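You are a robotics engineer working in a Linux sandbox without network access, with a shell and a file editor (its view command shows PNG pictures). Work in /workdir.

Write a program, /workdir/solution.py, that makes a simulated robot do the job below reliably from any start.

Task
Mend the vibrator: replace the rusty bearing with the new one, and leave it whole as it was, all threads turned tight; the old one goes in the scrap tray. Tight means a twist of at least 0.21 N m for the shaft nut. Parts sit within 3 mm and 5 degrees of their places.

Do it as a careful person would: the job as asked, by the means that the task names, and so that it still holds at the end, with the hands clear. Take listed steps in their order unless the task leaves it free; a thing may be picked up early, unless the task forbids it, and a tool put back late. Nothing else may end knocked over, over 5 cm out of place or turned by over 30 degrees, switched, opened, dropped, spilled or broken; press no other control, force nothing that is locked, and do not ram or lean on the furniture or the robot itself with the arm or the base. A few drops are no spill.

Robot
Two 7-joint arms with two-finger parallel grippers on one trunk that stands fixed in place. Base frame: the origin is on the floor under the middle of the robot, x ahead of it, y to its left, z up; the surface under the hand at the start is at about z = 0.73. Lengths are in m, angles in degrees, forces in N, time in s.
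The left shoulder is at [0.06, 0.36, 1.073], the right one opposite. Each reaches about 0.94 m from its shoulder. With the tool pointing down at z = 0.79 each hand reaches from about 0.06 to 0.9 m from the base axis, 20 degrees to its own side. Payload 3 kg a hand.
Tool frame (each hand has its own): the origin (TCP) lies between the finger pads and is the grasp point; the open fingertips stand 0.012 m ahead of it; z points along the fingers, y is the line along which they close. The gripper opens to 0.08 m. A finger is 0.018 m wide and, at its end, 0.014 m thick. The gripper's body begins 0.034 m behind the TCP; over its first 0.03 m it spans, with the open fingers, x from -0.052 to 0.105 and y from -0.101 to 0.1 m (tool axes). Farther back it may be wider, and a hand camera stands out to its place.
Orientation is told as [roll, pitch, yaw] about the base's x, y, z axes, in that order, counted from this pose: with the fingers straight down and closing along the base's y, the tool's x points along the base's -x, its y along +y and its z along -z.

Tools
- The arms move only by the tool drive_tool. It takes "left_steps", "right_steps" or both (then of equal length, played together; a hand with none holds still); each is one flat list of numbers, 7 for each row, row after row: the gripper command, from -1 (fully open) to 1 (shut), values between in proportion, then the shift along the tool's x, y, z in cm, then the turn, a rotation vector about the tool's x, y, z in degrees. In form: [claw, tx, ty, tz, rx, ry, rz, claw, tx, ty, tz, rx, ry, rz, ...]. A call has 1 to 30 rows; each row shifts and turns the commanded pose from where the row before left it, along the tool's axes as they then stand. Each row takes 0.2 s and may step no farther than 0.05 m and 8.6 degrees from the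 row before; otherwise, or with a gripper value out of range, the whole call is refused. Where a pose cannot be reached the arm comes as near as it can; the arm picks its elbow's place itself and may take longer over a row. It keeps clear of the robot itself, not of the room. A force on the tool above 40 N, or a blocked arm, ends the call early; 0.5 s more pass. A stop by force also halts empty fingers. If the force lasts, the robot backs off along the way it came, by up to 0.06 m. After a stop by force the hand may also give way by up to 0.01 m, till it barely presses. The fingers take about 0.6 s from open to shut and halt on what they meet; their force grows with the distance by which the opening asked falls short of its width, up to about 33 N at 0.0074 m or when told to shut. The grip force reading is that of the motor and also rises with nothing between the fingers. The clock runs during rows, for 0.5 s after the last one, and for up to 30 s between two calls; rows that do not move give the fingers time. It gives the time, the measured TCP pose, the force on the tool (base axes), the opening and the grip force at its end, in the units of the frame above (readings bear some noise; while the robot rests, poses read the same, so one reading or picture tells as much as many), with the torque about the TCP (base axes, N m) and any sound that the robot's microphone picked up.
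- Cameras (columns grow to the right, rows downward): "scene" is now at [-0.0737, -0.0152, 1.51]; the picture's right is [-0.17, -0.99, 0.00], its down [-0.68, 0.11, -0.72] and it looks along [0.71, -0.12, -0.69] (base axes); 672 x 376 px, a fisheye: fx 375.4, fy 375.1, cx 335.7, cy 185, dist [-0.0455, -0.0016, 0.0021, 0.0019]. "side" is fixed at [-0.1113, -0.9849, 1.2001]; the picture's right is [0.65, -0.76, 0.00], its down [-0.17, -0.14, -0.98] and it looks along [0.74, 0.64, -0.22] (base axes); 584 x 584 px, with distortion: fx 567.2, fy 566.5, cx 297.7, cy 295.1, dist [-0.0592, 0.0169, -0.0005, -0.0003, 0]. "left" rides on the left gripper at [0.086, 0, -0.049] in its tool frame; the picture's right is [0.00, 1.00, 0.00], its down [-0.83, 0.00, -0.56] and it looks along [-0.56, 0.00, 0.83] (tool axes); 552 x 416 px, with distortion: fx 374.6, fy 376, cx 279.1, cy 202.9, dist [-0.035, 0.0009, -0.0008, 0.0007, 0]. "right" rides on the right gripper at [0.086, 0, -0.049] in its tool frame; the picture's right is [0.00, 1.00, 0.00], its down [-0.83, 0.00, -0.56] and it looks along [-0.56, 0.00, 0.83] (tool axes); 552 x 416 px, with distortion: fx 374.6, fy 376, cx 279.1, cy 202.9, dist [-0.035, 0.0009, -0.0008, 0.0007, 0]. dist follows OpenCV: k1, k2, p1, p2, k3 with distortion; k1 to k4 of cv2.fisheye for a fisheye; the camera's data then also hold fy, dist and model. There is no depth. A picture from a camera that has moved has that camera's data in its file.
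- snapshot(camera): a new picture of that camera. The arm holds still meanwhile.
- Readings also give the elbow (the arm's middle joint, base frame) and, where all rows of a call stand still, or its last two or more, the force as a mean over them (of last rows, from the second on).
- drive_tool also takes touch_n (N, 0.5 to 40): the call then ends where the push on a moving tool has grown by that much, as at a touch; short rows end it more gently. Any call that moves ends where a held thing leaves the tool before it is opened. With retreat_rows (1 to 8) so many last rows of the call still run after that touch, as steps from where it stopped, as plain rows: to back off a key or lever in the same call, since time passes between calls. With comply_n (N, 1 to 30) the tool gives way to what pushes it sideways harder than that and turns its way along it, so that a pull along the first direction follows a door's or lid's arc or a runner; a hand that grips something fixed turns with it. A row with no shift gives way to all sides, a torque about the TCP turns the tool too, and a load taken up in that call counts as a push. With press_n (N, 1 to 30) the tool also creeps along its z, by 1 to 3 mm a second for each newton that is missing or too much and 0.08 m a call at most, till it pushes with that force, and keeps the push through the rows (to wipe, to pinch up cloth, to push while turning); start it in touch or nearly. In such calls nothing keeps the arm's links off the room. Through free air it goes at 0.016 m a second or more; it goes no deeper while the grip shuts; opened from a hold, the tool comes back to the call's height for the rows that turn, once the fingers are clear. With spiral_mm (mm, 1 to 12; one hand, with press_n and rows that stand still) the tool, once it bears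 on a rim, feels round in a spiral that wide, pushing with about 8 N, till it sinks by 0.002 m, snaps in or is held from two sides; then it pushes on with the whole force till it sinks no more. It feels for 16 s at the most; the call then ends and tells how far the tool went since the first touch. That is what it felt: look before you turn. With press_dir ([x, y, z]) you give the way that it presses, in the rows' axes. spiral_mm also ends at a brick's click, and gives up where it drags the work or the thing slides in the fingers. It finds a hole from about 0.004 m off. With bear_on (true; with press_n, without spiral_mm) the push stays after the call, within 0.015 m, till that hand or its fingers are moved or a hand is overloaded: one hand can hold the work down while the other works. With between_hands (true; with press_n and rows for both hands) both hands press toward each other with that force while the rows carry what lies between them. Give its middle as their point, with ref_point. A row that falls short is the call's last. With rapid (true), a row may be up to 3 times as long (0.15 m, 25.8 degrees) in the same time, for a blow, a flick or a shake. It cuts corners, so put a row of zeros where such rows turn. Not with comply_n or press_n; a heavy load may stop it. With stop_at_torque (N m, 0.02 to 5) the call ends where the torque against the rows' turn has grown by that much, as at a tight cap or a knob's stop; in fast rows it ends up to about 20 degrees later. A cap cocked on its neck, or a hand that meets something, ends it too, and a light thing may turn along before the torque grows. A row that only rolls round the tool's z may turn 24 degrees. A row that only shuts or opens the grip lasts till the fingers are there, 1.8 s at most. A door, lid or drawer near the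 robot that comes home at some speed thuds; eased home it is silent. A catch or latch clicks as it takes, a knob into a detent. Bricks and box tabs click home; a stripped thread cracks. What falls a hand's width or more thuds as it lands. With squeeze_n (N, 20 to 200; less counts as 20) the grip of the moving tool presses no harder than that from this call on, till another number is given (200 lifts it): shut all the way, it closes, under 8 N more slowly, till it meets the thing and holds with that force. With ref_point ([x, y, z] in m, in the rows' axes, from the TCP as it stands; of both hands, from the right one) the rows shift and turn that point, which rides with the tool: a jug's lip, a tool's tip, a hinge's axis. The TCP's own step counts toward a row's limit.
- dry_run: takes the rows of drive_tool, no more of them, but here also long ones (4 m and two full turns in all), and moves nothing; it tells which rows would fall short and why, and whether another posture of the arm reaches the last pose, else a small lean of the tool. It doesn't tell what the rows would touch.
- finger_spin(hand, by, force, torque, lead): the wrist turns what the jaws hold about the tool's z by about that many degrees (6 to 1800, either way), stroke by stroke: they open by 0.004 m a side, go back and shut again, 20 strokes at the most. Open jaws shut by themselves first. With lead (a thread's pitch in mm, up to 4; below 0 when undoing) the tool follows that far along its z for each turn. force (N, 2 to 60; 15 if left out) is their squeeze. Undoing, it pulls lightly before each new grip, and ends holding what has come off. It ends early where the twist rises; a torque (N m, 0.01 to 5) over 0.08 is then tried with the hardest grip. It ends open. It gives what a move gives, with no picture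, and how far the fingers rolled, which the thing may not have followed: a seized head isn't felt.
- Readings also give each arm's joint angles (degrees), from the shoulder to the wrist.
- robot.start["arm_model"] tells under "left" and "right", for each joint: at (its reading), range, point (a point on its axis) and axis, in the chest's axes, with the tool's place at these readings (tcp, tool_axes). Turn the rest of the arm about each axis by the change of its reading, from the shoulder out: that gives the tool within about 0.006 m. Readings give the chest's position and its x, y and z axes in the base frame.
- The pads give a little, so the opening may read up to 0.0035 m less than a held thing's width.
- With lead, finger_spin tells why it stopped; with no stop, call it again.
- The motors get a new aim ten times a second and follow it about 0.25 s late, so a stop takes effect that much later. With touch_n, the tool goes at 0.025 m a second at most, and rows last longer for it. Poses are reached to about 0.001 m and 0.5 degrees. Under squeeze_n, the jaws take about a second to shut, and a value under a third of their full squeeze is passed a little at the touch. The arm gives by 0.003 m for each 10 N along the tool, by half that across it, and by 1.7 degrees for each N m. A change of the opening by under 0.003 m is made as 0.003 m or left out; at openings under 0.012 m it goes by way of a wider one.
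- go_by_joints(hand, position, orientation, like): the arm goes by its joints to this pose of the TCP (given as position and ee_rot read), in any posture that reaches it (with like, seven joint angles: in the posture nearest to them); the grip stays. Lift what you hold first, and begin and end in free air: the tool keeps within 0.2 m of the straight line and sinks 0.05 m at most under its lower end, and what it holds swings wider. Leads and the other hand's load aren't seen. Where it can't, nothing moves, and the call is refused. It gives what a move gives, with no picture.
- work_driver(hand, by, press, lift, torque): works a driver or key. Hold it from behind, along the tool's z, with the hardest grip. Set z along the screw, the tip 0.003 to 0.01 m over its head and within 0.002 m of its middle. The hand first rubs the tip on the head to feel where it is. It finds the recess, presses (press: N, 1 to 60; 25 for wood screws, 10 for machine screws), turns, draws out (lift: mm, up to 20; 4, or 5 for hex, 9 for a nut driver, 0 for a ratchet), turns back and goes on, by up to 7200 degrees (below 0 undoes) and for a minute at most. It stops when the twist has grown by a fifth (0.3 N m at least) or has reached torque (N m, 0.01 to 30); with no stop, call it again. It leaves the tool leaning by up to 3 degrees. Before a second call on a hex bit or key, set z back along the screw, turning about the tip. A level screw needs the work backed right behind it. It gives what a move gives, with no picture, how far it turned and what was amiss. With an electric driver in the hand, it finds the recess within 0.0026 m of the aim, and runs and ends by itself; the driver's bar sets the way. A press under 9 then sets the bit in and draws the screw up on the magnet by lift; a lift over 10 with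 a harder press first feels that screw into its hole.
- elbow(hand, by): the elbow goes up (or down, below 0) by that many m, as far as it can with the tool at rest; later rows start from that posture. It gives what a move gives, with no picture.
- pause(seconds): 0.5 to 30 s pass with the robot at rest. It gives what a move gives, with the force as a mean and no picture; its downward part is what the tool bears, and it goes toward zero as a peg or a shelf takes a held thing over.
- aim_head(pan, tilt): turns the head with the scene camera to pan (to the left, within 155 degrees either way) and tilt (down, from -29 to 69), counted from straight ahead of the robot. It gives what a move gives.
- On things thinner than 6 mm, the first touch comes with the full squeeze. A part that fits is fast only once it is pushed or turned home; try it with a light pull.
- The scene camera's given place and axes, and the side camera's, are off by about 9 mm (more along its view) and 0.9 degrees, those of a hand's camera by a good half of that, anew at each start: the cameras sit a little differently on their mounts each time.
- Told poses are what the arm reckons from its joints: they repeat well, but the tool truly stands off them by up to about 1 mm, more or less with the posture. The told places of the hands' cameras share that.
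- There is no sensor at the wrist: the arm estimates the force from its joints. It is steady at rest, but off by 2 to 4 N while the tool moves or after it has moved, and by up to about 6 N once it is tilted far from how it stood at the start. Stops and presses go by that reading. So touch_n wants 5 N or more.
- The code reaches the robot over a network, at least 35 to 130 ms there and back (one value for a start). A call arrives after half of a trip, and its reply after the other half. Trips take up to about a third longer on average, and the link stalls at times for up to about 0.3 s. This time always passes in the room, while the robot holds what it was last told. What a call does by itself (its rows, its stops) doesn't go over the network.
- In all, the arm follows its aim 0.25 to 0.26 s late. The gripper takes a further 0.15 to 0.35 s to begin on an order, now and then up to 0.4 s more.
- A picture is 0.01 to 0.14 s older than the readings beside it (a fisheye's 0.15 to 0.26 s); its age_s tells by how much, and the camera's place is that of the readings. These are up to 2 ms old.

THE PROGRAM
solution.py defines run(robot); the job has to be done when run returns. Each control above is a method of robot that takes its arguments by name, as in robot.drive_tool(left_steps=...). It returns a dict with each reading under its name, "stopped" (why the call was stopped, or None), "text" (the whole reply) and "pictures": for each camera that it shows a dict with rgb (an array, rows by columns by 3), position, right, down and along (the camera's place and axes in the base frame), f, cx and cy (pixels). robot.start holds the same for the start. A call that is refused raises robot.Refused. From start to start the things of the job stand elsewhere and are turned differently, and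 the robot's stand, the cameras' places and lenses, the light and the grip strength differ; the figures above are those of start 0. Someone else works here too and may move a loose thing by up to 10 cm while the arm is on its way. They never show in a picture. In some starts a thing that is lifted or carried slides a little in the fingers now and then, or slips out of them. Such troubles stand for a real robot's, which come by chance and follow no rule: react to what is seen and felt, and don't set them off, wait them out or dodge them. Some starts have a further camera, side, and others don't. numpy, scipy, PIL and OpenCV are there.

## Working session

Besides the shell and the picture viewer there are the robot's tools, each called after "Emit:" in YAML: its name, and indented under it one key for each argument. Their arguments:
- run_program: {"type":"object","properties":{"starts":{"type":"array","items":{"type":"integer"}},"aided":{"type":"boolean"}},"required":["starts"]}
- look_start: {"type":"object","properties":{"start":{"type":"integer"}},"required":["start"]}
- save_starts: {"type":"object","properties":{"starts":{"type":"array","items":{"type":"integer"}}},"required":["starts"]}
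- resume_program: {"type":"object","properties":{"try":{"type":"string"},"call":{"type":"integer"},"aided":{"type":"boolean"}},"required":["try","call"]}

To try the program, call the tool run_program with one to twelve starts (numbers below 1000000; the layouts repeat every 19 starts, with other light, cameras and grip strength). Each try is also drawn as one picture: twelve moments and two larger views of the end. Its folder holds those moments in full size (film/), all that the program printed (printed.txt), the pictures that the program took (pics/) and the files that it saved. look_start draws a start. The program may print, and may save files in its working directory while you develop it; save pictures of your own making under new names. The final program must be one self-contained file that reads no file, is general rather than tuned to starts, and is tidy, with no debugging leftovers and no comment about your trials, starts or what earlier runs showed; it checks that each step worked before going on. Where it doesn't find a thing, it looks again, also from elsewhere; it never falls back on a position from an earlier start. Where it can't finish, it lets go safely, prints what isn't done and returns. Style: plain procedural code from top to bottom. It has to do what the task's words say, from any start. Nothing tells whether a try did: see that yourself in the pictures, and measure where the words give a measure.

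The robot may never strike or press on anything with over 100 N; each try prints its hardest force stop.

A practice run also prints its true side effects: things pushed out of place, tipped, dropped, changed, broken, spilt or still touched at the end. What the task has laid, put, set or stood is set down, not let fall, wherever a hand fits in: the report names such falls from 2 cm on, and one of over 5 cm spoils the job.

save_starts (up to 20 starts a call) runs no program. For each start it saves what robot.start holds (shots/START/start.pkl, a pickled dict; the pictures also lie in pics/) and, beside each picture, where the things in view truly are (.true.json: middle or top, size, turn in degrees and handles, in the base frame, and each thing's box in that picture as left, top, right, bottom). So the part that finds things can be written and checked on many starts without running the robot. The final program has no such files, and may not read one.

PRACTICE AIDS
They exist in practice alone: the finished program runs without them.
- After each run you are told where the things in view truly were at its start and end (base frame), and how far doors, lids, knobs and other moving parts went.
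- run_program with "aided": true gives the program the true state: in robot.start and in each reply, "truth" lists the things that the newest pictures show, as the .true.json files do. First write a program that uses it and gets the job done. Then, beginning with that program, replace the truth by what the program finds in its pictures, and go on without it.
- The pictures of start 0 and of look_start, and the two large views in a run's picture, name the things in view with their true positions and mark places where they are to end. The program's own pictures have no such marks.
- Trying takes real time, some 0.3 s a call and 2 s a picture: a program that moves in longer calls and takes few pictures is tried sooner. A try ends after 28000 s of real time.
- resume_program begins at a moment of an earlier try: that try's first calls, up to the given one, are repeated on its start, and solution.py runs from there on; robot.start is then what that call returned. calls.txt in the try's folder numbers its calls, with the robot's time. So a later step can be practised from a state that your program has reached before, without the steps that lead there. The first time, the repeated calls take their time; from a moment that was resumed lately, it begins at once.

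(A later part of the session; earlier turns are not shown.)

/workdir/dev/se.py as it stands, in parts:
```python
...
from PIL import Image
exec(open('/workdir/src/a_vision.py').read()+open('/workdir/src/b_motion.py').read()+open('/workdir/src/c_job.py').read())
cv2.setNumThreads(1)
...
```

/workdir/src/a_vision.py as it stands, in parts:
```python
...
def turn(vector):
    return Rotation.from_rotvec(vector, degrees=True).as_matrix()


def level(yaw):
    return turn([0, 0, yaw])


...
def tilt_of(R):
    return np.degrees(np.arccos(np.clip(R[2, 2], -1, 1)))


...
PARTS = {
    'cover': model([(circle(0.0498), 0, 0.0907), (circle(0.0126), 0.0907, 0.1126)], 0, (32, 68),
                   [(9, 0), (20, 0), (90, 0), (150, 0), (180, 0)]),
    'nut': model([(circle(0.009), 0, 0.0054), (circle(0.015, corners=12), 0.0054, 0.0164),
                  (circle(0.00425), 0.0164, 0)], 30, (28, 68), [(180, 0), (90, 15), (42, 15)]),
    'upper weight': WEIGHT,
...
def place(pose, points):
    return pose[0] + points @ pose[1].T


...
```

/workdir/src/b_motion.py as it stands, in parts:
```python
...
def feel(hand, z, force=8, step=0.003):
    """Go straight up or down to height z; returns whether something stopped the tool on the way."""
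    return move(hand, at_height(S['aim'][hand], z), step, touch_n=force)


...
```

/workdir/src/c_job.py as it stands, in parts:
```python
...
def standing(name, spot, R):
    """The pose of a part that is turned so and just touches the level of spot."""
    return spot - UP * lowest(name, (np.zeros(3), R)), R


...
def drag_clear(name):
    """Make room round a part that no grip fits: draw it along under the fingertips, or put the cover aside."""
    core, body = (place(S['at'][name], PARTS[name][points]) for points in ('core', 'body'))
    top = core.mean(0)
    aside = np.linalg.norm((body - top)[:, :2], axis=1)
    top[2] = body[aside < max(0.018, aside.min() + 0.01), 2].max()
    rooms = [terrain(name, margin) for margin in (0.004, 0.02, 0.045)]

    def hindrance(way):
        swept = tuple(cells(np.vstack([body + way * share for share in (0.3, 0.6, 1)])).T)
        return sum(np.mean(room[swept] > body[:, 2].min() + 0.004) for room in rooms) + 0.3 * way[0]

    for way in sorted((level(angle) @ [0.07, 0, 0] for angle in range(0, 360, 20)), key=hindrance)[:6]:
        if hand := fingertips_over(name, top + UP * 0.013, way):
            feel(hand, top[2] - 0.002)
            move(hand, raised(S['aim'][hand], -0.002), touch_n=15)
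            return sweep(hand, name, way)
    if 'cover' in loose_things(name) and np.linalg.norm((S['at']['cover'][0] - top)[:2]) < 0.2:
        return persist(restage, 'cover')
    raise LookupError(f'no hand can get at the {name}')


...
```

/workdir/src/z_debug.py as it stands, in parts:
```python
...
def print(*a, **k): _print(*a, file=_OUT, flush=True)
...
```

```bash
cd /workdir; sed -n 660,930p src/c_job.py; cat src/mk.sh; cat dev/x.sh; cat dev/drop4.py
```

```text
        move(hand, raised(S['aim'][hand], 0.016), 0.002, touch_n=40)
    if all(feel(hand, clear, force, 0.005) for force in (12, 18)):
        raise RuntimeError(f'the {name} sticks on the shaft')
    S['stack'].remove(name)


def take_off(name):
    """Take a part off the motor, or from where it has fallen, and stand it on the table."""
    if name in S['stack']:
        lift_off(name)
        set_down(name)
        if upright(name):
            return
    S['home'].setdefault(name, seat_of(name))
    restage(name)


def tray_goal(hand, held, axes, spare):
    """A tool pose that lays the bearing, held so and with the tool leaning as axes do, inside the tray."""
    p, R = S['at']['tray']
    load = place(held, PARTS['old bearing']['body'])
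    handy = heading(hand, p) + 172 * SIDE[hand] if lean(axes) > 10 else mid_yaw(hand, p)
    offsets = sorted(block((-0.04, 0.04), (-0.025, 0.025), (0.004, 0.004))[::2], key=np.linalg.norm)
    for margin in (0.015, 0.01, 0.005):
        room = terrain('old bearing', margin)
        for change in (0, -15, 15, -30, 30, -45, 45, -60, 60, -90, 90):
            turned = level(handy + change - wrist_yaw(hand, (p, axes))) @ axes @ held[1]
            for offset in offsets:
                goal = compose(standing('old bearing', p + R @ offset, turned), inverse(held))
                if in_reach(hand, goal, spare) and clearance(hand, goal, open_width('old bearing'), room, load) > 0:
                    return goal
    return None


def in_tray(name):
    x, y, _ = place(inverse(S['at']['tray']), place(S['at'][name], PARTS[name]['body'])).T
    return np.abs(x).max() < 0.082 and np.abs(y).max() < 0.062


def scrap_grip(hand, name):
    """A grip on the bearing with which the hand reaches into the tray."""
    for spare in (0.02, 0.006):
        for pitch in (0, 20, 35):
            grip = choose_grip(name, [grip for grip in all_grips(name, [hand]) if grip[2] == pitch])
            pose = grip and grip_pose(name, S['at'][name], *grip[1:])
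            if grip and tray_goal(hand, compose(inverse(pose), S['at'][name]), pose[1], spare):
                return grip
    return None


def watch_tray():
    """Look where the tray stands now; returns the hand that is nearer to it."""
    def nearer():
        return min(SIDE, key=lambda hand: np.linalg.norm(shoulder(hand) - S['at']['tray'][0]))

    if not spot_part(use(nearer()), 'tray', S['at']['tray'][0], 0.15):
        locate('tray')
    return nearer()


def scrap(name):
    """Lay the rusty bearing in the tray."""
    hand = watch_tray()
    for _ in range(6):
        grip = scrap_grip(hand, name)
        if grip is None and in_tray(name):
            return
        if grip is None:
            restage(name)
        elif pick_up(name, *grip):
            break
    else:
        raise LookupError('the tray is out of reach')
    held, axes = S['held'][name][1], S['aim'][hand][1]
    goal = tray_goal(hand, held, axes, 0.015) or tray_goal(hand, held, axes, 0.004)
    if goal is None:
        raise RuntimeError('the tray is out of reach')
    travel(hand, goal)
    lower_onto(hand, name, TABLE + 0.004, check_hold(hand, name))
    seen = see(look(hand), name, np.r_[S['at'][name][0][:2], TABLE + 0.004], 0.03)
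    watch_tray()
    if seen is None or not in_tray(name):
        raise RuntimeError('the old bearing is not to be seen in the tray')


def fitting_grips(name):
    """The grips with which the main arm can carry a part from the table straight onto the motor."""
    hand, yaw, pitch = S['main'], motor_yaw(name), GRIP[name][2]
    R = S['at'][name][1]
    if not upright(name):
        return []
    if name in ('cover', 'nut', 'spacer'):
        return [(hand, yaw + change, pitch) for change in (0, 30, -30, 60, -60, 90, -90, 120, -120)]
    turned = wrap(yaw_of(R) - yaw_of(S['home'][name][1]), PARTS[name]['period'])
    return [(hand, yaw + turned, pitch)] if 'weight' in name or abs(turned) < 25 else []


def seat_goal(hand, name, held):
    """The tool pose that puts the held part at its home."""
    p, R = S['home'][name]
    turned = wrap(wrist_yaw(hand, compose((p, R), inverse(held))) - motor_yaw(name))
    if name == 'cover':
        R = level(yaw_of(compose(tool(hand), held)[1]))
    elif name in ('nut', 'spacer'):
        R = level(-turned) @ R
    elif name == 'new bearing':
        R = level(wrap(turned, 180) - turned) @ R
    return compose((p, R), inverse(held))


def thread_on(hand, name):
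    """Lower the held part over the shaft as far as it goes by itself; returns the tool's goal."""
    over = STUD_TOP + 0.005 - S['home'][name][0][2]
    travel(hand, raised(seat_goal(hand, name, S['held'][name][1]), over + 0.005))
    short = {'nut': 0.01, 'cover': 0.005}.get(name, 0.003)
    for nudge in ((0, 0), (0, 0), (1, 0), (-1, 0), (0, 1), (0, -1)):
        if not check_hold(hand, name):
            raise RuntimeError(f'it is not clear how the {name} lies in the fingers')
        goal = seat_goal(hand, name, S['held'][name][1])
        goal = goal[0] + np.r_[nudge, 0] * 0.0012, goal[1]
        settle(hand, raised(goal, over))
        for force in (7, 12):
            feel(hand, goal[0][2] + (0.002 if name == 'nut' else -0.005), force)
            if tool(hand)[0][2] < goal[0][2] + short:
                return goal
        move(hand, raised(goal, over), 0.005)
    raise RuntimeError(f'the {name} does not go onto the shaft')


def press_home(hand, z):
    """Press the cover down till it is heard to snap on."""
    for depth in (0.017, 0.022, 0.028):
        feel(hand, z - depth, 35, 0.0015)
        if any('snap' in sound for sound in S['heard']):
            return
        move(hand, at_height(S['aim'][hand], z + 0.001))
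    raise RuntimeError('the cover does not snap on')


def put_on(name):
    """Fetch a part from the table and fit it to the motor."""
    hand = S['main']
    S['home']['new bearing'] = S['home']['old bearing']
    while name in S['stack']:
        persist(take_off, S['stack'][-1])
    for _ in range(10):
        grip = choose_grip(name, fitting_grips(name))
        if grip is None:
            restage(name)
        elif pick_up(name, *grip):
            break
    else:
        raise LookupError(f'the {name} cannot be taken as the motor needs it')
    S['heard'] = []
    goal = thread_on(hand, name)
    if 'weight' in name:
        ahead = held_pose(name)[0] + UP * 0.0005, level(WEIGHT_LEAD) @ S['home'][name][1]
        move(hand, compose(ahead, inverse(S['held'][name][1])))
    if name == 'cover':
        press_home(hand, goal[0][2])
    let_go(hand, name)
    S['stack'].append(name)
    if name == 'nut':
        tighten(hand)
        jaws(hand, open_width(name))
    move(hand, at_height(S['aim'][hand], max(STUD_TOP, tool(hand)[0][2]) + 0.03))
    pose = see(look(hand), name, S['home'][name][0], 0.01)
    if pose is None or np.linalg.norm(pose[0] - S['home'][name][0]) > 0.003:
        raise RuntimeError(f'the {name} is not in its place')


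def weights_turned():
    """By how much each of the weights is turned from how it sat at the start."""
    hand = use(S['main'])
    for yaw in (150, 120, 60):
        travel(hand, (on_axis(SEAT['nut'] + 0.066), tool_axes(yaw * SIDE[hand], 0)))
        view = look(hand)
        poses = [see(view, name, S['home'][name][0], 0.004) for name in ('upper weight', 'lower weight')]
        if all(poses):
            return np.array([wrap(yaw_of(R) - S['motor yaws'][0]) for _, R in poses])
    raise RuntimeError('the weights are not to be seen')


def true_up(top):
    """Check the weights once this part is on, and fit them anew if one is out of line."""
    for _ in range(3):
        turned = weights_turned()
        if np.all(np.abs(turned - (0 if top == 'nut' else WEIGHT_LEAD)) < (4.6 if top == 'nut' else 2.5)):
            return
        for name in S['stack'][S['stack'].index('lower weight'):]:
            persist(put_on, name)
    print('The weights may be a little out of line.')


def make_safe():
    """After a mishap, put down what is still held and lift the empty hand clear."""
    hand = S['hand']
    for name in list(S['held']):
        p = held_pose(name)[0]
        if holds(hand, S['width']) and np.linalg.norm((p - S['axis'])[:2]) < 0.006 and p[2] < STUD_TOP:
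            feel(hand, tool(hand)[0][2] + TABLE + SEAT[name] - p[2])
        elif holds(hand, S['width']):
            set_down(name)
            return
        let_go(hand, name)
    if S['now'][hand + '_gripper_force'] > 5:
        jaws(hand, min(S['now'][hand + '_opening'] + 0.02, 0.08))
    z = tool(hand)[0][2]
    if z < STUD_TOP + 0.05:
        feel(hand, z + 0.06, 20, 0.005)


def persist(step, name):
    """Do a step of the job; after a mishap, find the part anew and do the step again."""
    mishaps = []
    while len(mishaps) < 8:
        try:
            if mishaps:
                make_safe()
                locate(name)
                if mishaps[-2:-1] == mishaps[-1:] and 'fingers m' in mishaps[-1] and name not in S['stack']:
                    drag_clear(name)
            glance()
            return step(name)
        except RuntimeError as mishap:
            print(f'Trouble with the {name}: {mishap}.')
            mishaps.append(str(mishap))
    raise LookupError(f'the {name} gives too much trouble')


def stand_back():
    """Take the hands clear. A part that finds no free place is lowered where the hand is."""
    for attempt in range(3):
        try:
            if attempt and S['held']:
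                feel(S['hand'], TABLE)
                let_go(S['hand'], *S['held'])
            make_safe()
            for hand in SIDE:
                park(hand)
            return
        except (RuntimeError, LookupError) as mishap:
            print(f'Trouble in taking the hands clear: {mishap}.')


def run(robot):
    S.clear()
    S.update({'robot': robot, 'now': dict(robot.start), 'claw': {'left': -1, 'right': -1}, 'hand': 'right',
              'mount': {}, 'white': {}, 'leaflet': np.zeros(MAP_SHAPE, np.float32),
              'motor yaws': [], 'at': {}, 'home': {}, 'held': {}, 'heard': [],
              'stack': ['old bearing', 'spacer', 'lower weight', 'upper weight', 'nut', 'cover']})
    S['aim'] = {hand: tool(hand) for hand in SIDE}
    steps = ([(take_off, name) for name in S['stack'][::-1]] + [(scrap, 'old bearing')]
             + [(put_on, name) for name in ('new bearing', 'spacer', 'lower weight', 'upper weight')]
             + [(true_up, 'upper weight'), (put_on, 'nut'), (true_up, 'nut'), (put_on, 'cover')])
    try:
        survey()
        while steps:
            persist(*steps[0])
            steps.pop(0)
        print('The vibrator is mended.')
    except (RuntimeError, LookupError, ValueError) as reason:
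        undone = ', '.join(f"{step.__name__.replace('_', ' ')} ({name})" for step, name in steps)
        print(f'Giving up: {reason}. Not done: {undone}.')
    stand_back()
cd /workdir/src
if [ "$1" = final ]; then cat a_vision.py b_motion.py c_job.py > ../solution.py; else cat a_vision.py b_motion.py c_job.py z_debug.py > ../solution.py; fi
python -m pyflakes ../solution.py 2>/dev/null; python -c "import ast;ast.parse(open('/workdir/solution.py').read())"; wc -l ../solution.py
cd /workdir/src; cat a_vision.py b_motion.py c_job.py z_debug.py $1 > ../solution.py; python -c "import ast;ast.parse(open('/workdir/solution.py').read())"

import random, sys as _sys
_persist, _lift_off, _check_hold2 = persist, lift_off, check_hold
_D = {'left': 0, 'p': 0.8, 'only': None, 'n': 1}
def _drop(hand, name):
    if _D['left'] > 0 and random.random() < _D['p'] and (not _D['only'] or name in _D['only']):
        _D['left'] -= 1
        r = random.uniform(0.004, 0.03); way = level(random.uniform(0, 360)) @ [r, 0, 0]
        move(hand, (S['aim'][hand][0] + way, S['aim'][hand][1]))
        print('DROP', name, f"r={r:.3f}", held_pose(name)[0].round(3))
        jaws(hand, open_width(name)); drive(hand, still(hand, 2))
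        raise RuntimeError('induced')
def lift_off(name):
    _lift_off(name)
    try: _drop(S['hand'], name)
    except RuntimeError:
        S['stack'].append(name); raise
def check_hold(hand, name):
    if _sys._getframe(1).f_code.co_name == 'thread_on': _drop(hand, name)
    return _check_hold2(hand, name)
def persist(step, name):
    _D['left'] = _D['n']
    out = _persist(step, name); print('DONE', step.__name__, name); return out
_run0 = _run
def _run(robot):
    random.seed(int(abs(robot.start['right_position'][0]) * 1e4) + 1)
    _run0(robot)
```

```bash
cd /workdir; python - <<'E'
p='/workdir/src/c_job.py'
s=open(p).read()
old="    top[2] = body[aside < max(0.018, aside.min() + 0.01), 2].max()\n"
new="    top[2] = body[aside < max(0.018, aside.min() + 0.01, 1.5 * aside.min()), 2].max()\n"
assert old in s
open(p,'w').write(s.replace(old,new))
E
sh src/mk.sh final; python - <<'E'
import sys; sys.path.insert(0,'/workdir')
import numpy as np, solution as s
for name in ('cover','old bearing','spacer','nut','lower weight'):
    P=s.PARTS[name]
    for R in [np.eye(3)]+list(P['toppled']):
        pose=s.standing(name,np.array([0.5,0,s.TABLE]),R)
        core,body=(s.place(pose,P[k]) for k in ('core','body'))
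        top=core.mean(0); aside=np.linalg.norm((body-top)[:,:2],axis=1)
        a=body[aside<max(0.018,aside.min()+0.01),2].max(); b=body[aside<max(0.018,aside.min()+0.01,1.5*aside.min()),2].max()
        print(name, round(s.tilt_of(R)), 'min aside %.3f old top %.4f new top %.4f max %.4f'%(aside.min(),a-s.TABLE,b-s.TABLE,body[:,2].max()-s.TABLE))
E
```

```text
1656 ../solution.py
cover 0 min aside 0.002 old top 0.1126 new top 0.1126 max 0.1126
cover 9 min aside 0.004 old top 0.1209 new top 0.1209 max 0.1209
cover 20 min aside 0.003 old top 0.1270 new top 0.1270 max 0.1270
cover 90 min aside 0.038 old top 0.0994 new top 0.0994 max 0.0994
cover 150 min aside 0.009 old top 0.1284 new top 0.1284 max 0.1284
cover 180 min aside 0.002 old top 0.1126 new top 0.1126 max 0.1126
old bearing 0 min aside 0.008 old top 0.0200 new top 0.0200 max 0.0200
old bearing 180 min aside 0.008 old top 0.0200 new top 0.0200 max 0.0200
old bearing 158 min aside 0.004 old top 0.0339 new top 0.0339 max 0.0406
old bearing 92 min aside 0.001 old top 0.0424 new top 0.0424 max 0.0424
old bearing 92 min aside 0.001 old top 0.0424 new top 0.0424 max 0.0425
spacer 0 min aside 0.008 old top 0.0120 new top 0.0120 max 0.0120
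spacer 90 min aside 0.005 old top 0.0279 new top 0.0279 max 0.0279
spacer 27 min aside 0.005 old top 0.0234 new top 0.0234 max 0.0234
nut 0 min aside 0.004 old top 0.0164 new top 0.0164 max 0.0164
nut 180 min aside 0.004 old top 0.0164 new top 0.0164 max 0.0164
nut 90 min aside 0.006 old top 0.0290 new top 0.0290 max 0.0290
nut 42 min aside 0.000 old top 0.0279 new top 0.0279 max 0.0279
lower weight 0 min aside 0.006 old top 0.0120 new top 0.0120 max 0.0120
lower weight 90 min aside 0.005 old top 0.0528 new top 0.0528 max 0.0528
lower weight 90 min aside 0.005 old top 0.0528 new top 0.0528 max 0.0528
```

```bash
cd /workdir; ls runs | tail -8; d=$(ls -d runs/*053*318*); echo $d; ls $d; tail -60 $d/printed.txt | cut -c1-200; sed -n '/^def core_of/,/^PARTS/p' src/a_vision.py | head -5; grep -n "'body'" src/a_vision.py
```

```text
052_start312
052_start313
052_start314
052_start315
053_start314
053_start316
053_start317
053_start318
runs/053_start318
calls.txt
film
film.png
log.pkl
pics
printed.txt
solution.py
state.pkl
trace.txt
301:    heights = part['body'] @ rest[2]
```

```bash
cd /workdir; d=runs/053_start318; cat $d/printed.txt | cut -c1-220 | tail -30; echo; tail -40 $d/trace.txt | cut -c1-220; sed -n 1,110p src/a_vision.py
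```

```text
#183 [543] look<search<<genexpr><locate PIC right
      find cover [726.0, -212.1, 791.5] yaw -95.9 tilt 97.7 q 0.99 | [714.8, -301.1, 779.1] yaw 77.4 tilt 82.2 q 0.73 [np.float32(0.73), np.float32(0.29), np.float32(0.29), np.float64(0.28)] 
#184 [543] look<glance<glance<persist PIC scene
== put_on ['cover']
== restage ['cover']
== drag_clear ['cover']
#185 [575] follow<travel<fingertips_over<drag_clear r n=15  p [0.7268, -0.2647, 0.8485] e [-0.3, -1.6, 53.4] F [-0.7, -1.0, 4.7] Mz 0.08 o 0.0019 g 0.1 stopped in row 15 (right hand): the force on the tool passed its lim
Trouble with the cover: stopped in row 15 (right hand): the force on the tool passed its limit at 43 N (the readings are from after the stop).
== make_safe []
#186 [579] follow<move<feel<make_safe r n=14 {'touch_n': 20} p [0.7256, -0.2647, 0.9077] e [-0.4, -1.4, 53.4] F [0.0, 0.1, 0.2] Mz -0.09 o 0.0019 g 0.2 
== locate ['cover']
== search ['cover', 0.06, 0.6]
#187 [582] follow<travel<search<<genexpr> r n=15  p [0.6858, -0.1252, 1.0704] e [-0.4, -0.2, -27.3] F [0.7, -0.4, -0.3] Mz 0.01 o 0.0019 g 0.2 
#188 [582] look<search<<genexpr><locate PIC right
#189 [585] follow<travel<search<<genexpr> r n=9  p [0.683, -0.1621, 1.0703] e [-0.4, 0.3, 17.7] F [1.3, 1.5, 0.3] Mz 0.05 o 0.0019 g 0.2 
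#190 [585] look<search<<genexpr><locate PIC right
#191 [588] follow<travel<search<<genexpr> r n=9  p [0.7068, -0.1909, 1.0707] e [-0.1, 0.3, 62.4] F [0.1, -1.7, -0.7] Mz 0.08 o 0.0019 g 0.2 
#192 [588] look<search<<genexpr><locate PIC right
      find cover [700.2, -165.2, 919.1] yaw -102.5 tilt 88.8 q 0.26 | [694.3, -196.1, 926.3] yaw -100.5 tilt 94.2 q 0.22 [np.float32(0.22), np.float32(0.21), np.float32(0.2), np.float32(0.2)] NONE
== search ['cover', 0.17, 0.6]
#193 [599] follow<travel<search<<genexpr> r n=7  p [0.6544, -0.2725, 1.0023] e [-0.2, 0.3, 41.5] F [0.4, -0.6, -0.2] Mz 0.21 o 0.0019 g 0.0 
#194 [599] look<search<<genexpr><locate PIC right
#195 [602] follow<travel<search<<genexpr> r n=9  p [0.7198, -0.3039, 1.0027] e [0.2, 0.3, 86.8] F [0.2, 0.4, 0.6] Mz 0.0 o 0.0019 g 0.1 
#196 [602] look<search<<genexpr><locate PIC right
#197 [604] follow<travel<search<<genexpr> r n=9  p [0.7866, -0.2811, 1.0026] e [0.2, 0.1, 131.6] F [0.4, 0.5, -0.1] Mz 0.07 o 0.0019 g 0.1 
#198 [604] look<search<<genexpr><locate PIC right
      find cover [725.8, -212.0, 791.6] yaw -97.6 tilt 97.9 q 1.04 | [714.5, -300.9, 778.7] yaw 82.9 tilt 81.9 q 0.75 [np.float32(0.75), np.float32(0.27), np.float64(0.26), np.float32(0.25)] 
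#199 [604] look<glance<glance<persist PIC scene
== put_on ['cover']
== restage ['cover']
== drag_clear ['cover']
#200 [638] follow<travel<fingertips_over<drag_clear r n=15  p [0.7193, -0.2633, 0.8488] e [-0.3, 0.4, 53.2] F [0.8, -1.3, 4.7] Mz 0.33 o 0.0018 g 0.1 stopped in row 15 (right hand): the force on the tool passed its limit
Trouble with the cover: stopped in row 15 (right hand): the force on the tool passed its limit at 40 N (the readings are from after the stop).
Giving up: the cover gives too much trouble. Not done: take off (cover), take off (nut), take off (upper weight), take off (lower weight), take off (spacer), take off (old bearing), scrap (old bearing), put on (new beari
== make_safe []
#201 [642] follow<move<feel<make_safe r n=14 {'touch_n': 20} p [0.7193, -0.2628, 0.9078] e [-0.3, 0.4, 53.3] F [1.0, 0.0, -1.0] Mz 0.08 o 0.0019 g 0.0 
#202 [646] follow<travel<park<stand_back r n=18  p [0.4193, -0.559, 1.1118] e [0.0, 0.0, -28.9] F [1.0, 0.4, -0.4] Mz 0.18 o 0.0019 g 0.1 
#203 [647] park<stand_back<run<_run r n=2  p [0.4192, -0.5591, 1.1126] e [0.0, 0.0, -28.9] F [0.2, 0.3, -0.3] Mz 0.18 o 0.0019 g 0.1 
#204 [649] park<stand_back<run<_run go_by_joints {'hand': 'right', 'position': [0.42019999999999996, -0.56, 1.113], 'orientation': [0, 0, -29.054604099077153], 'like': [-29.054604099077153, -25, 0, 138, 0, 67, 0]} 
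END 649.1 calls 204 pics 77 cpu 334
"""Replace the rusty bearing of the vibrator motor and put the motor together again.

Lengths are in m and angles in degrees, in the base frame. A part's pose is (p, R): p lies on the
axis of its bore, in its underside. A tool's yaw is counted on through whole turns, so that the
wrist is never wound past its stops. S holds all that is known about the robot and the parts.
"""
import re
from itertools import product

import cv2
import numpy as np
from scipy.optimize import least_squares
from scipy.spatial.transform import Rotation

S = {}
TABLE = 0.73
UP = np.array([0.0, 0.0, 1.0])


# ---------------------------------------------------------------- geometry and part models

def turn(vector):
    return Rotation.from_rotvec(vector, degrees=True).as_matrix()


def level(yaw):
    return turn([0, 0, yaw])


def tool_axes(yaw, pitch):
    return level(yaw) @ turn([0, pitch, 0]) @ np.diag([-1.0, 1.0, -1.0])


def yaw_of(R):
    return np.degrees(np.arctan2(R[1, 0] - R[0, 1], R[0, 0] + R[1, 1]))


def tilt_of(R):
    return np.degrees(np.arccos(np.clip(R[2, 2], -1, 1)))


def leaning(R):
    """The yaw toward which the underside of a tilted part faces."""
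    return np.degrees(np.arctan2(-R[1, 2], -R[0, 2]))


def wrap(angle, period=360):
    return (angle + period / 2) % period - period / 2


def circle(radius, x=0.0, corners=64, start=0.0):
    a = np.radians(start) + np.arange(corners) * 2 * np.pi / corners
    return np.c_[x + radius * np.cos(a), radius * np.sin(a)]


def box(length, width):
    return np.array([[1, 1], [-1, 1], [-1, -1], [1, -1]]) * [length / 2, width / 2]


def hull(*outlines):
    return cv2.convexHull(np.vstack(outlines).astype(np.float32))[:, 0].astype(float)


def along_outline(outline, z, spacing):
    """Evenly spaced points of a closed outline at height z, and their tangents."""
    closed = np.vstack([outline, outline[:1]])
    side = np.diff(closed, axis=0)
    ends = np.r_[0, np.cumsum(np.linalg.norm(side, axis=1))]
    count = max(12, int(ends[-1] / spacing))
    s = (np.arange(count) + 0.5) * ends[-1] / count
    i = np.searchsorted(ends, s) - 1
    tangent = side[i] / np.diff(ends)[i, None]
    points = closed[i] + tangent * (s - ends[i])[:, None]
    return np.c_[points, np.full(count, z)], np.c_[tangent, np.zeros(count)]


def model(layers, period, hue, toppled):
    """A part made of layers (outline, from z, to z); a layer that goes down is a hole.

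    period is the turn after which the part looks the same (0: round) and hue its range of colours.
    toppled lists the other ways in which it can lie, as a tip and a turn about its own axis.
    """
    radius = max(np.linalg.norm(outline, axis=1).max() for outline, _, _ in layers)
    cell = radius / 100
    heights, floors = np.zeros((2, 205, 205), np.float32)
    edges = []
    for outline, z0, z1 in layers:
        inside = cv2.fillPoly(np.zeros_like(heights), [np.round((outline / cell + 102) * 16).astype(np.int32)],
                              1, shift=4) > 0
        floors[inside & (heights == 0)] = z0
        heights[inside] = z1
        edges += [along_outline(outline, z, radius / 20) for z in {z0, z1}]
    rows, columns = 8 * np.array(np.nonzero(heights[::8, ::8]))
    points, spots = np.vstack([e[0] for e in edges]), (np.c_[columns, rows] - 102) * cell
    top, floor = (np.c_[spots, z[rows, columns]][::len(spots) // 40] for z in (heights, floors))
    return dict(radius=radius, height=float(heights.max()), heights=heights, floors=floors, period=period, hue=hue,
                solids=[layer for layer in layers if layer[2] > layer[1]], body=np.vstack([points[::3], top, floor]),
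                core=floor + (top - floor) * np.resize([0.9, 0.2, 0.6], (len(top), 1)),
                points=points, tangents=np.vstack([e[1] for e in edges]),
                toppled=[turn([0, tip, 0]) @ level(spin) for tip, spin in toppled])


def edges_of(name, pose, eye):
    """Points and tangents of a part's rims, and of the lines along which its flanks turn from the eye."""
    part, (p, R) = PARTS[name], pose
    points, tangents = [part['points']], [part['tangents']]
    for outline, z0, z1 in part['solids']:
        rays, sides = outline - ((eye - p) @ R)[:2], np.roll(outline, -1, 0) - outline
        facing = rays[:, 0] * sides[:, 1] > rays[:, 1] * sides[:, 0]
        heights = np.arange(z0, z1, part['radius'] / 20)[1:]
```

```bash
cd /workdir; python - <<'E'
import sys; sys.path.insert(0,'/workdir')
import numpy as np, solution as s
P=s.PARTS['cover']
worst=[]
for tilt in (82,88,90,93,95,97.9,100,105,110):
  out=[]
  for spin in range(0,360,20):
    R=s.level(-97.6)@s.turn([0,tilt,0])@s.level(spin)
    pose=(np.array([0.7258,-0.212,0.7916]),R)
    core,body=(s.place(pose,P[k]) for k in ('core','body'))
    top=core.mean(0); aside=np.linalg.norm((body-top)[:,:2],axis=1)
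    a=body[aside<max(0.018,aside.min()+0.01),2].max(); b=body[aside<max(0.018,aside.min()+0.01,1.5*aside.min()),2].max()
    out.append((aside.min(),a,b,body[:,2].max()))
  out=np.array(out)
  print(tilt,'aside',out[:,0].min().round(3),out[:,0].max().round(3),'old',out[:,1].min().round(4),out[:,1].max().round(4),'new',out[:,2].min().round(4),out[:,2].max().round(4),'max',out[:,3].max().round(4))
E
grep -n "'cover':" src/a_vision.py -A3
```

```text
82 aside 0.031 0.031 old 0.8534 0.8535 new 0.8534 0.8535 max 0.8535
88 aside 0.036 0.036 old 0.8444 0.8445 new 0.8444 0.8445 max 0.8445
90 aside 0.038 0.038 old 0.8412 0.8414 new 0.8413 0.8414 max 0.8414
93 aside 0.035 0.036 old 0.8364 0.8366 new 0.8412 0.8413 max 0.8413
95 aside 0.034 0.034 old 0.8331 0.8333 new 0.841 0.8412 max 0.8412
97.9 aside 0.031 0.031 old 0.791 0.8007 new 0.8408 0.8409 max 0.8409
100 aside 0.029 0.029 old 0.7684 0.7731 new 0.7877 0.8406 max 0.8406
105 aside 0.024 0.024 old 0.756 0.7569 new 0.7566 0.76 max 0.8397
110 aside 0.019 0.019 old 0.7178 0.7417 new 0.7178 0.7417 max 0.8384
125:    'cover': model([(circle(0.0498), 0, 0.0907), (circle(0.0126), 0.0907, 0.1126)], 0, (32, 68),
126-                   [(9, 0), (20, 0), (90, 0), (150, 0), (180, 0)]),
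127-    'nut': model([(circle(0.009), 0, 0.0054), (circle(0.015, corners=12), 0.0054, 0.0164),
128-                  (circle(0.00425), 0.0164, 0)], 30, (28, 68), [(180, 0), (90, 15), (42, 15)]),
```

```bash
cd /workdir; python - <<'E'
p='/workdir/src/c_job.py'
s=open(p).read()
old="""    top = core.mean(0)
    aside = np.linalg.norm((body - top)[:, :2], axis=1)
    top[2] = body[aside < max(0.018, aside.min() + 0.01, 1.5 * aside.min()), 2].max()
"""
new="""    middle = core.mean(0)
    top = np.r_[middle[:2], body[:, 2].max()]
"""
assert old in s
s=s.replace(old,new)
old="            feel(hand, top[2] - 0.002)\n"
assert old in s
s=s.replace(old,"            feel(hand, middle[2] + 0.004)\n")
open(p,'w').write(s)
E
sed -n 1,306p src/b_motion.py
```

```text
# ---------------------------------------------------------------- room for the hands

SIDE = {'right': 1, 'left': -1}
UPPER_ARM, LOWER_ARM = 0.3265, 0.3925
STUD_TOP = TABLE + 0.161
SEAT = {'cover': 0.080, 'nut': 0.143, 'upper weight': 0.131, 'lower weight': 0.119, 'spacer': 0.107,
        'old bearing': 0.087, 'new bearing': 0.087}
MAP_CORNER, MAP_CELL, MAP_SHAPE = np.array([0.1, -0.9]), 0.004, (300, 450)


def cells(points):
    index = np.round((points[..., :2] - MAP_CORNER) / MAP_CELL).astype(np.int32)
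    return np.clip(index, 0, np.array(MAP_SHAPE, np.int32) - 1)


def grown(grid, by):
    size = 2 * round(by / MAP_CELL) + 1
    return cv2.dilate(grid, cv2.getStructuringElement(cv2.MORPH_ELLIPSE, (size, size)))


def loose_things(without):
    return {name: pose[0] for name, pose in S['at'].items() if name != without and name not in S['stack']}


def terrain(without, margin):
    """A map of the heights of the table and all on it but one part, grown sideways by margin."""
    top = np.maximum(S['leaflet'], TABLE)

    def add(outline, z, filled=True):
        layer, corners = np.zeros_like(top), [np.ascontiguousarray(cells(outline)[:, ::-1])]
        if filled:
            cv2.fillPoly(layer, corners, z)
        else:
            cv2.polylines(layer, corners, True, z, 2)
        np.maximum(top, layer, out=top)

    bolts = [(circle(0.007) + corner, 0.016) for corner in box(0.13, 0.13)]
    motor = [(box(0.16, 0.16), 0.008), (circle(0.058), 0.08), (box(0.04, 0.052) + [0.06, 0], 0.06),
             (circle(0.046), 0.087), (circle(0.008), STUD_TOP - TABLE)]
    stack = [(circle(PARTS[name]['radius']), SEAT[name] + PARTS[name]['height'])
             for name in S['stack'] if name != without]
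    lost_cover = [] if 'cover' in [without, *S['at']] else [(circle(0.085), 0.21)]
    for yaw in S['motor yaws']:
        for outline, height in motor + bolts + stack + lost_cover:
            add(S['axis'][:2] + outline @ level(yaw)[:2, :2].T, TABLE + height)
    for name in loose_things(without):
        points = place(S['at'][name], PARTS[name]['points'])
        add(hull(points[:, :2]), points[:, 2].max(), filled=name != 'tray')
    return grown(top, margin)


def block(xs, ys, zs):
    spans = [np.linspace(a, b, int(abs(b - a) / 0.012) + 2) for a, b in (xs, ys, zs)]
    return np.stack(np.meshgrid(*spans), -1).reshape(-1, 3)


HAND = np.vstack([block((-0.022, 0.022), (-0.102, 0.102), (-0.034, -0.045)),
                  block((-0.032, 0.032), (-0.102, 0.102), (-0.06, -0.1)),
                  block((-0.052, -0.03), (-0.03, 0.03), (-0.045, -0.075)),
                  block((0.03, 0.106), (-0.025, 0.025), (-0.034, -0.075)),
                  block((-0.05, 0.05), (-0.05, 0.05), (-0.11, -0.16))])
JAW = np.vstack([block((-0.009, 0.009), (0, 0.014), (0.012, -0.01)),
                 block((-0.011, 0.011), (0.012, 0.036), (-0.028, -0.034))])
FOREARM = block((-0.2, 0.05), (-0.05, 0.05), (-0.075, -0.07))


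def shoulder(hand):
    return np.array(S['now']['chest position']) + [0.06, -0.36 * SIDE[hand], 0]


def heading(hand, point):
    x, y = point[:2] - shoulder(hand)[:2]
    return np.degrees(np.arctan2(y, x))


def mid_yaw(hand, point):
    """The tool's yaw at this point with the wrist midway between its stops."""
    return heading(hand, point) + 45 * SIDE[hand]


def wrist_yaw(hand, pose):
    middle = mid_yaw(hand, pose[0])
    return middle + wrap(np.degrees(np.arctan2(-pose[1][0, 1], pose[1][1, 1])) - middle)


def lean(axes):
    return 180 - tilt_of(axes)


def wrist_centre(hand, pose):
    behind = pose[0] - 0.207 * pose[1][:, 2]
    inward = shoulder(hand) - behind
    inward -= pose[1][:, 2] * (inward @ pose[1][:, 2])
    return behind + 0.088 * inward / np.linalg.norm(inward)


def in_reach(hand, pose, spare=0.012):
    """Whether the arm gets here with so much length to spare, clear of the other arm and of the wrist's limits."""
    wrist = wrist_centre(hand, pose)
    x, y, z = wrist - shoulder(hand)
    stretch = np.linalg.norm([x, y, z])
    from_other_arm = np.linalg.norm((pose[0] - shoulder(hand) * [1, -1, 1])[:2])
    if not 0.3 < stretch < UPPER_ARM + LOWER_ARM - spare or from_other_arm < 0.27:
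        return False
    slope = np.arccos((stretch ** 2 + LOWER_ARM ** 2 - UPPER_ARM ** 2) / (2 * stretch * LOWER_ARM))
    forearm = level(heading(hand, wrist)) @ turn([0, np.degrees(slope - np.arcsin(z / stretch)) + 12, 0])
    _, aside, above = pose[1][:, 2] @ forearm
    twist = abs(wrist_yaw(hand, pose) - mid_yaw(hand, pose[0]))
    outward = pose[1][:2, 2] @ level(heading(hand, pose[0]))[:2, 0]
    return (lean(pose[1]) < 10 or abs(aside) - 0.7 * above > 0.15) and twist < 145 and outward > -0.25


def clearance(hand, pose, opening, room, load=np.zeros((0, 3))):
    """How far hand, forearm and load (points in the tool's frame) stay above the map room."""
    jaw = JAW + [0, opening / 2, 0]
    wrist = wrist_centre(hand, pose)
    points = np.vstack([place(pose, np.vstack([HAND + [0, 0, 0.004], jaw, jaw * [1, -1, 1], load])),
                        place((wrist, level(heading(hand, wrist))), FOREARM)])
    return (points[:, 2] - room[tuple(cells(points).T)]).min()


def crowded(name, points):
    """Which of these points bring the part near some other loose thing."""
    return sum((np.linalg.norm(points[..., :2] - p[:2], axis=-1) < PARTS[name]['radius'] + PARTS[other]['radius'] + 0.03
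                for other, p in loose_things(name).items()), np.zeros(points.shape[:-1])) > 0


def free_spots(name, wish, space):
    """Bare places with space around them for a hand; first those near wish that have a free way to the motor."""
    spots = np.argwhere(S['bare'][::5, ::5]) * 5 * MAP_CELL + MAP_CORNER
    others = [(S['axis'], 0.21)] + [(p, 0.2 if {name, other} & {'cover', 'tray'} else 0.115)
                                    for other, p in loose_things(name).items()]
    for point, gap in others:
        spots = spots[np.linalg.norm(spots - point[:2], axis=1) > gap * space]
    blocked = crowded(name, np.linspace(spots, S['axis'][:2], 20)).any(0)
    spots = spots[np.argsort(np.linalg.norm(spots - wish[:2], axis=1) + 0.12 * blocked)]
    return np.c_[spots, np.full(len(spots), TABLE)]


# ---------------------------------------------------------------- moving the arms

def call(control, **arguments):
    try:
        reply = getattr(S['robot'], control)(**arguments)
    except S['robot'].Refused as refusal:
        raise RuntimeError(f'the robot refused {control}: {refusal}')
    S['now'].update(reply)
    return reply


def look(camera):
    return make_view(call('snapshot', camera=camera)['pictures'][camera], camera, S['now'])


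def tool(hand):
    return told_pose(S['now'], hand)


def raised(pose, by):
    return pose[0] + UP * by, pose[1]


def at_height(pose, z):
    return raised(pose, z - pose[0][2])


def poses_between(hand, start, goal, step):
    """The way from one pose to another; where the tool's lean changes, it bows toward the shoulder."""
    yaw0, yaw1 = wrist_yaw(hand, start), wrist_yaw(hand, goal)
    rest = level(-yaw0) @ start[1]
    tip = Rotation.from_matrix(rest.T @ level(-yaw1) @ goal[1]).as_rotvec(degrees=True)
    inward = (shoulder(hand) - (start[0] + goal[0]) / 2) * [1, 1, 0]
    bow = np.clip(min(0.005 * (np.linalg.norm(tip) - 12), np.linalg.norm(inward) - 0.5), 0, None)
    count = int(max((np.linalg.norm(goal[0] - start[0]) + 3 * bow) / step,
                    (abs(yaw1 - yaw0) + np.linalg.norm(tip)) / 8)) + 1
    return [(start[0] + (goal[0] - start[0]) * t + inward / np.linalg.norm(inward) * bow * np.sin(np.pi * t),
             level(yaw0 + (yaw1 - yaw0) * t) @ rest @ turn(tip * t)) for t in np.linspace(0, 1, count + 1)]


def rows_along(hand, poses):
    steps = [compose(inverse(a), b) for a, b in zip(poses, poses[1:])]
    return [[S['claw'][hand], *shift * 100, *Rotation.from_matrix(R).as_rotvec(degrees=True)]
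            for shift, R in steps] + still(hand)


def still(hand, count=1):
    return [[S['claw'][hand], 0, 0, 0, 0, 0, 0]] * count


def drive(hand, rows, **options):
    """Play rows and keep track of the commanded pose. Returns whether an asked-for stop ended them."""
    for first in range(0, len(rows), 30):
        some = rows[first:first + 30]
        reply = call('drive_tool', **{hand + '_steps': [float(number) for row in some for number in row]}, **options)
        stopped = reply['stopped'] or ''
        last = re.search(r'row (\d+)', stopped)
        for row in some[:int(last[1]) - 1 if last else None]:
            S['aim'][hand] = compose(S['aim'][hand], (np.array(row[1:4]) / 100, turn(row[4:])))
        S['heard'] += re.findall(r'heard: (.*)', reply['text'])
        if "row's line" in stopped:
            S['aim'][hand] = tool(hand)[0], S['aim'][hand][1]
        elif stopped or 'out of reach' in reply['text']:
            S['aim'][hand] = tool(hand)
        if 'asked' in stopped:
            return True
        if stopped:
            raise RuntimeError(stopped.split(';')[0])
        if np.linalg.norm(tool(hand)[0] - S['aim'][hand][0]) > 0.03:
            S['aim'][hand] = tool(hand)
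    return False


def follow(hand, poses, **options):
    touched = drive(hand, rows_along(hand, poses), **options)
    if not options and np.linalg.norm(tool(hand)[0] - poses[-1][0]) > 0.01:
        raise RuntimeError(f'the {hand} arm fell short')
    return touched


def move(hand, goal, step=0.04, **options):
    return follow(hand, poses_between(hand, S['aim'][hand], goal, step), **options)


def settle(hand, goal):
    """Go to a pose, and take up what friction in the joints leaves of the way."""
    for attempt in range(3):
        p, R = tool(hand)
        askew = np.degrees(Rotation.from_matrix(R.T @ goal[1]).magnitude()) > 0.8
        if np.linalg.norm((goal[0] - p)[:2]) < 0.0005 and abs(goal[0][2] - p[2]) < 0.001 and not askew:
            break
        if attempt:
            S['aim'][hand] = goal[0] + 0.7 * (p - goal[0]), R if askew else goal[1]
        move(hand, goal)


def feel(hand, z, force=8, step=0.003):
    """Go straight up or down to height z; returns whether something stopped the tool on the way."""
    return move(hand, at_height(S['aim'][hand], z), step, touch_n=force)


def travel(hand, goal):
    """Go over all that is in the way. A held part takes a low way clear of other things and ends above the goal."""
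    start, opening = S['aim'][hand], 0.04 * (1 - S['claw'][hand])
    name = next((name for name in S['held'] if S['held'][name][0] == hand), None)
    if name:
        load = place(S['held'][name][1], PARTS[name]['body'])
        room, opening = terrain(name, 0.016) + 0.01, S['now'][hand + '_opening']
        room = np.maximum(room, TABLE + (0.038 if name == 'old bearing' else 0.018))
        aside = [level(-45 * SIDE[hand]) @ start[1]] if lean(start[1]) > 10 else []
        detours = [(S['axis'] + level(angle) @ [gap, 0, 0], axes) for axes in (start[1], goal[1], *aside)
                   for angle in range(90, 271, 18) for gap in (0.15, 0.19, 0.27)]
    else:
        load, room, detours = np.zeros((0, 3)), np.maximum(terrain(None, 0.03) + 0.02, TABLE + 0.125), []
    ways, step = [], 0.02 if name else 0.03
    for stops in [[]] + [[stop] for stop in detours if in_reach(hand, stop)]:
        stops = [at_height(pose, TABLE + 0.1) for pose in [start, *stops, goal]]
        poses = [pose for a, b in zip(stops, stops[1:]) for pose in poses_between(hand, a, b, step)[:-1]] + stops[-1:]
        points = np.array([p for p, _ in poses])
        gone = np.r_[0, np.cumsum(np.linalg.norm(np.diff(points, axis=0), axis=1))]
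        heights = np.array([pose[0][2] - clearance(hand, pose, opening, room, load) for pose in poses])
        heights[[0, -1]] = np.maximum(heights[[0, -1]], [start[0][2], goal[0][2]])
        heights = (heights - np.abs(gone - gone[:, None]) * np.sqrt((0.046 / step) ** 2 - 1)).max(1)
        way = [at_height(*pair) for pair in zip(poses, heights)]
        risk = (heights - TABLE) ** 2 + (0.006 * crowded(name, points) if name else 0)
        ways.append((np.hypot(np.diff(gone), np.diff(heights)) @ risk[1:]
                     + 0.002 * sum(not in_reach(hand, pose, 0.004) for pose in way), way))
    way = min(ways, key=lambda way: way[0])[1]
    ends = [way[-1]] if name else poses_between(hand, way[-1], goal, 0.04)
    follow(hand, poses_between(hand, start, way[0], 0.04) + way[1:] + ends[1:])


def claw_for(opening):
    return float(np.clip(1 - opening / 0.04, -1, 1))


def jaws(hand, opening):
    S['claw'][hand] = claw_for(opening)
    drive(hand, still(hand, 2))


def wound_up(hand, limit):
    """Whether the elbow has wandered sideways by more than limit, or the wrist has flipped."""
    joints = S['now'][hand + '_joint angles']
    return abs(joints[2]) > limit or abs(joints[4]) > 135 or joints[5] < 0


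def park(hand):
    """Take a hand out of the way; an arm that has wound itself up goes there by its joints."""
    point = shoulder(hand) + [0.36, -0.2 * SIDE[hand], 0.04]
    yaw = float(heading(hand, point))

    def parked():
        return np.linalg.norm(tool(hand)[0] - point) < 0.02

    if not parked() and not wound_up(hand, 55):
        try:
            travel(hand, (point, tool_axes(yaw, 0)))
        except RuntimeError as mishap:
            print(f'Trouble on the way aside: {mishap}.')
    if not parked() or wound_up(hand, 25):
        drive(hand, rows_along(hand, poses_between(hand, tool(hand), at_height(tool(hand), point[2]), 0.04)))
        call('go_by_joints', hand=hand, position=point.tolist(), orientation=[0, 0, yaw],
             like=[yaw * SIDE[hand], -25, 0, 138, 0, 67, 0])
        S['aim'][hand] = tool(hand)
```

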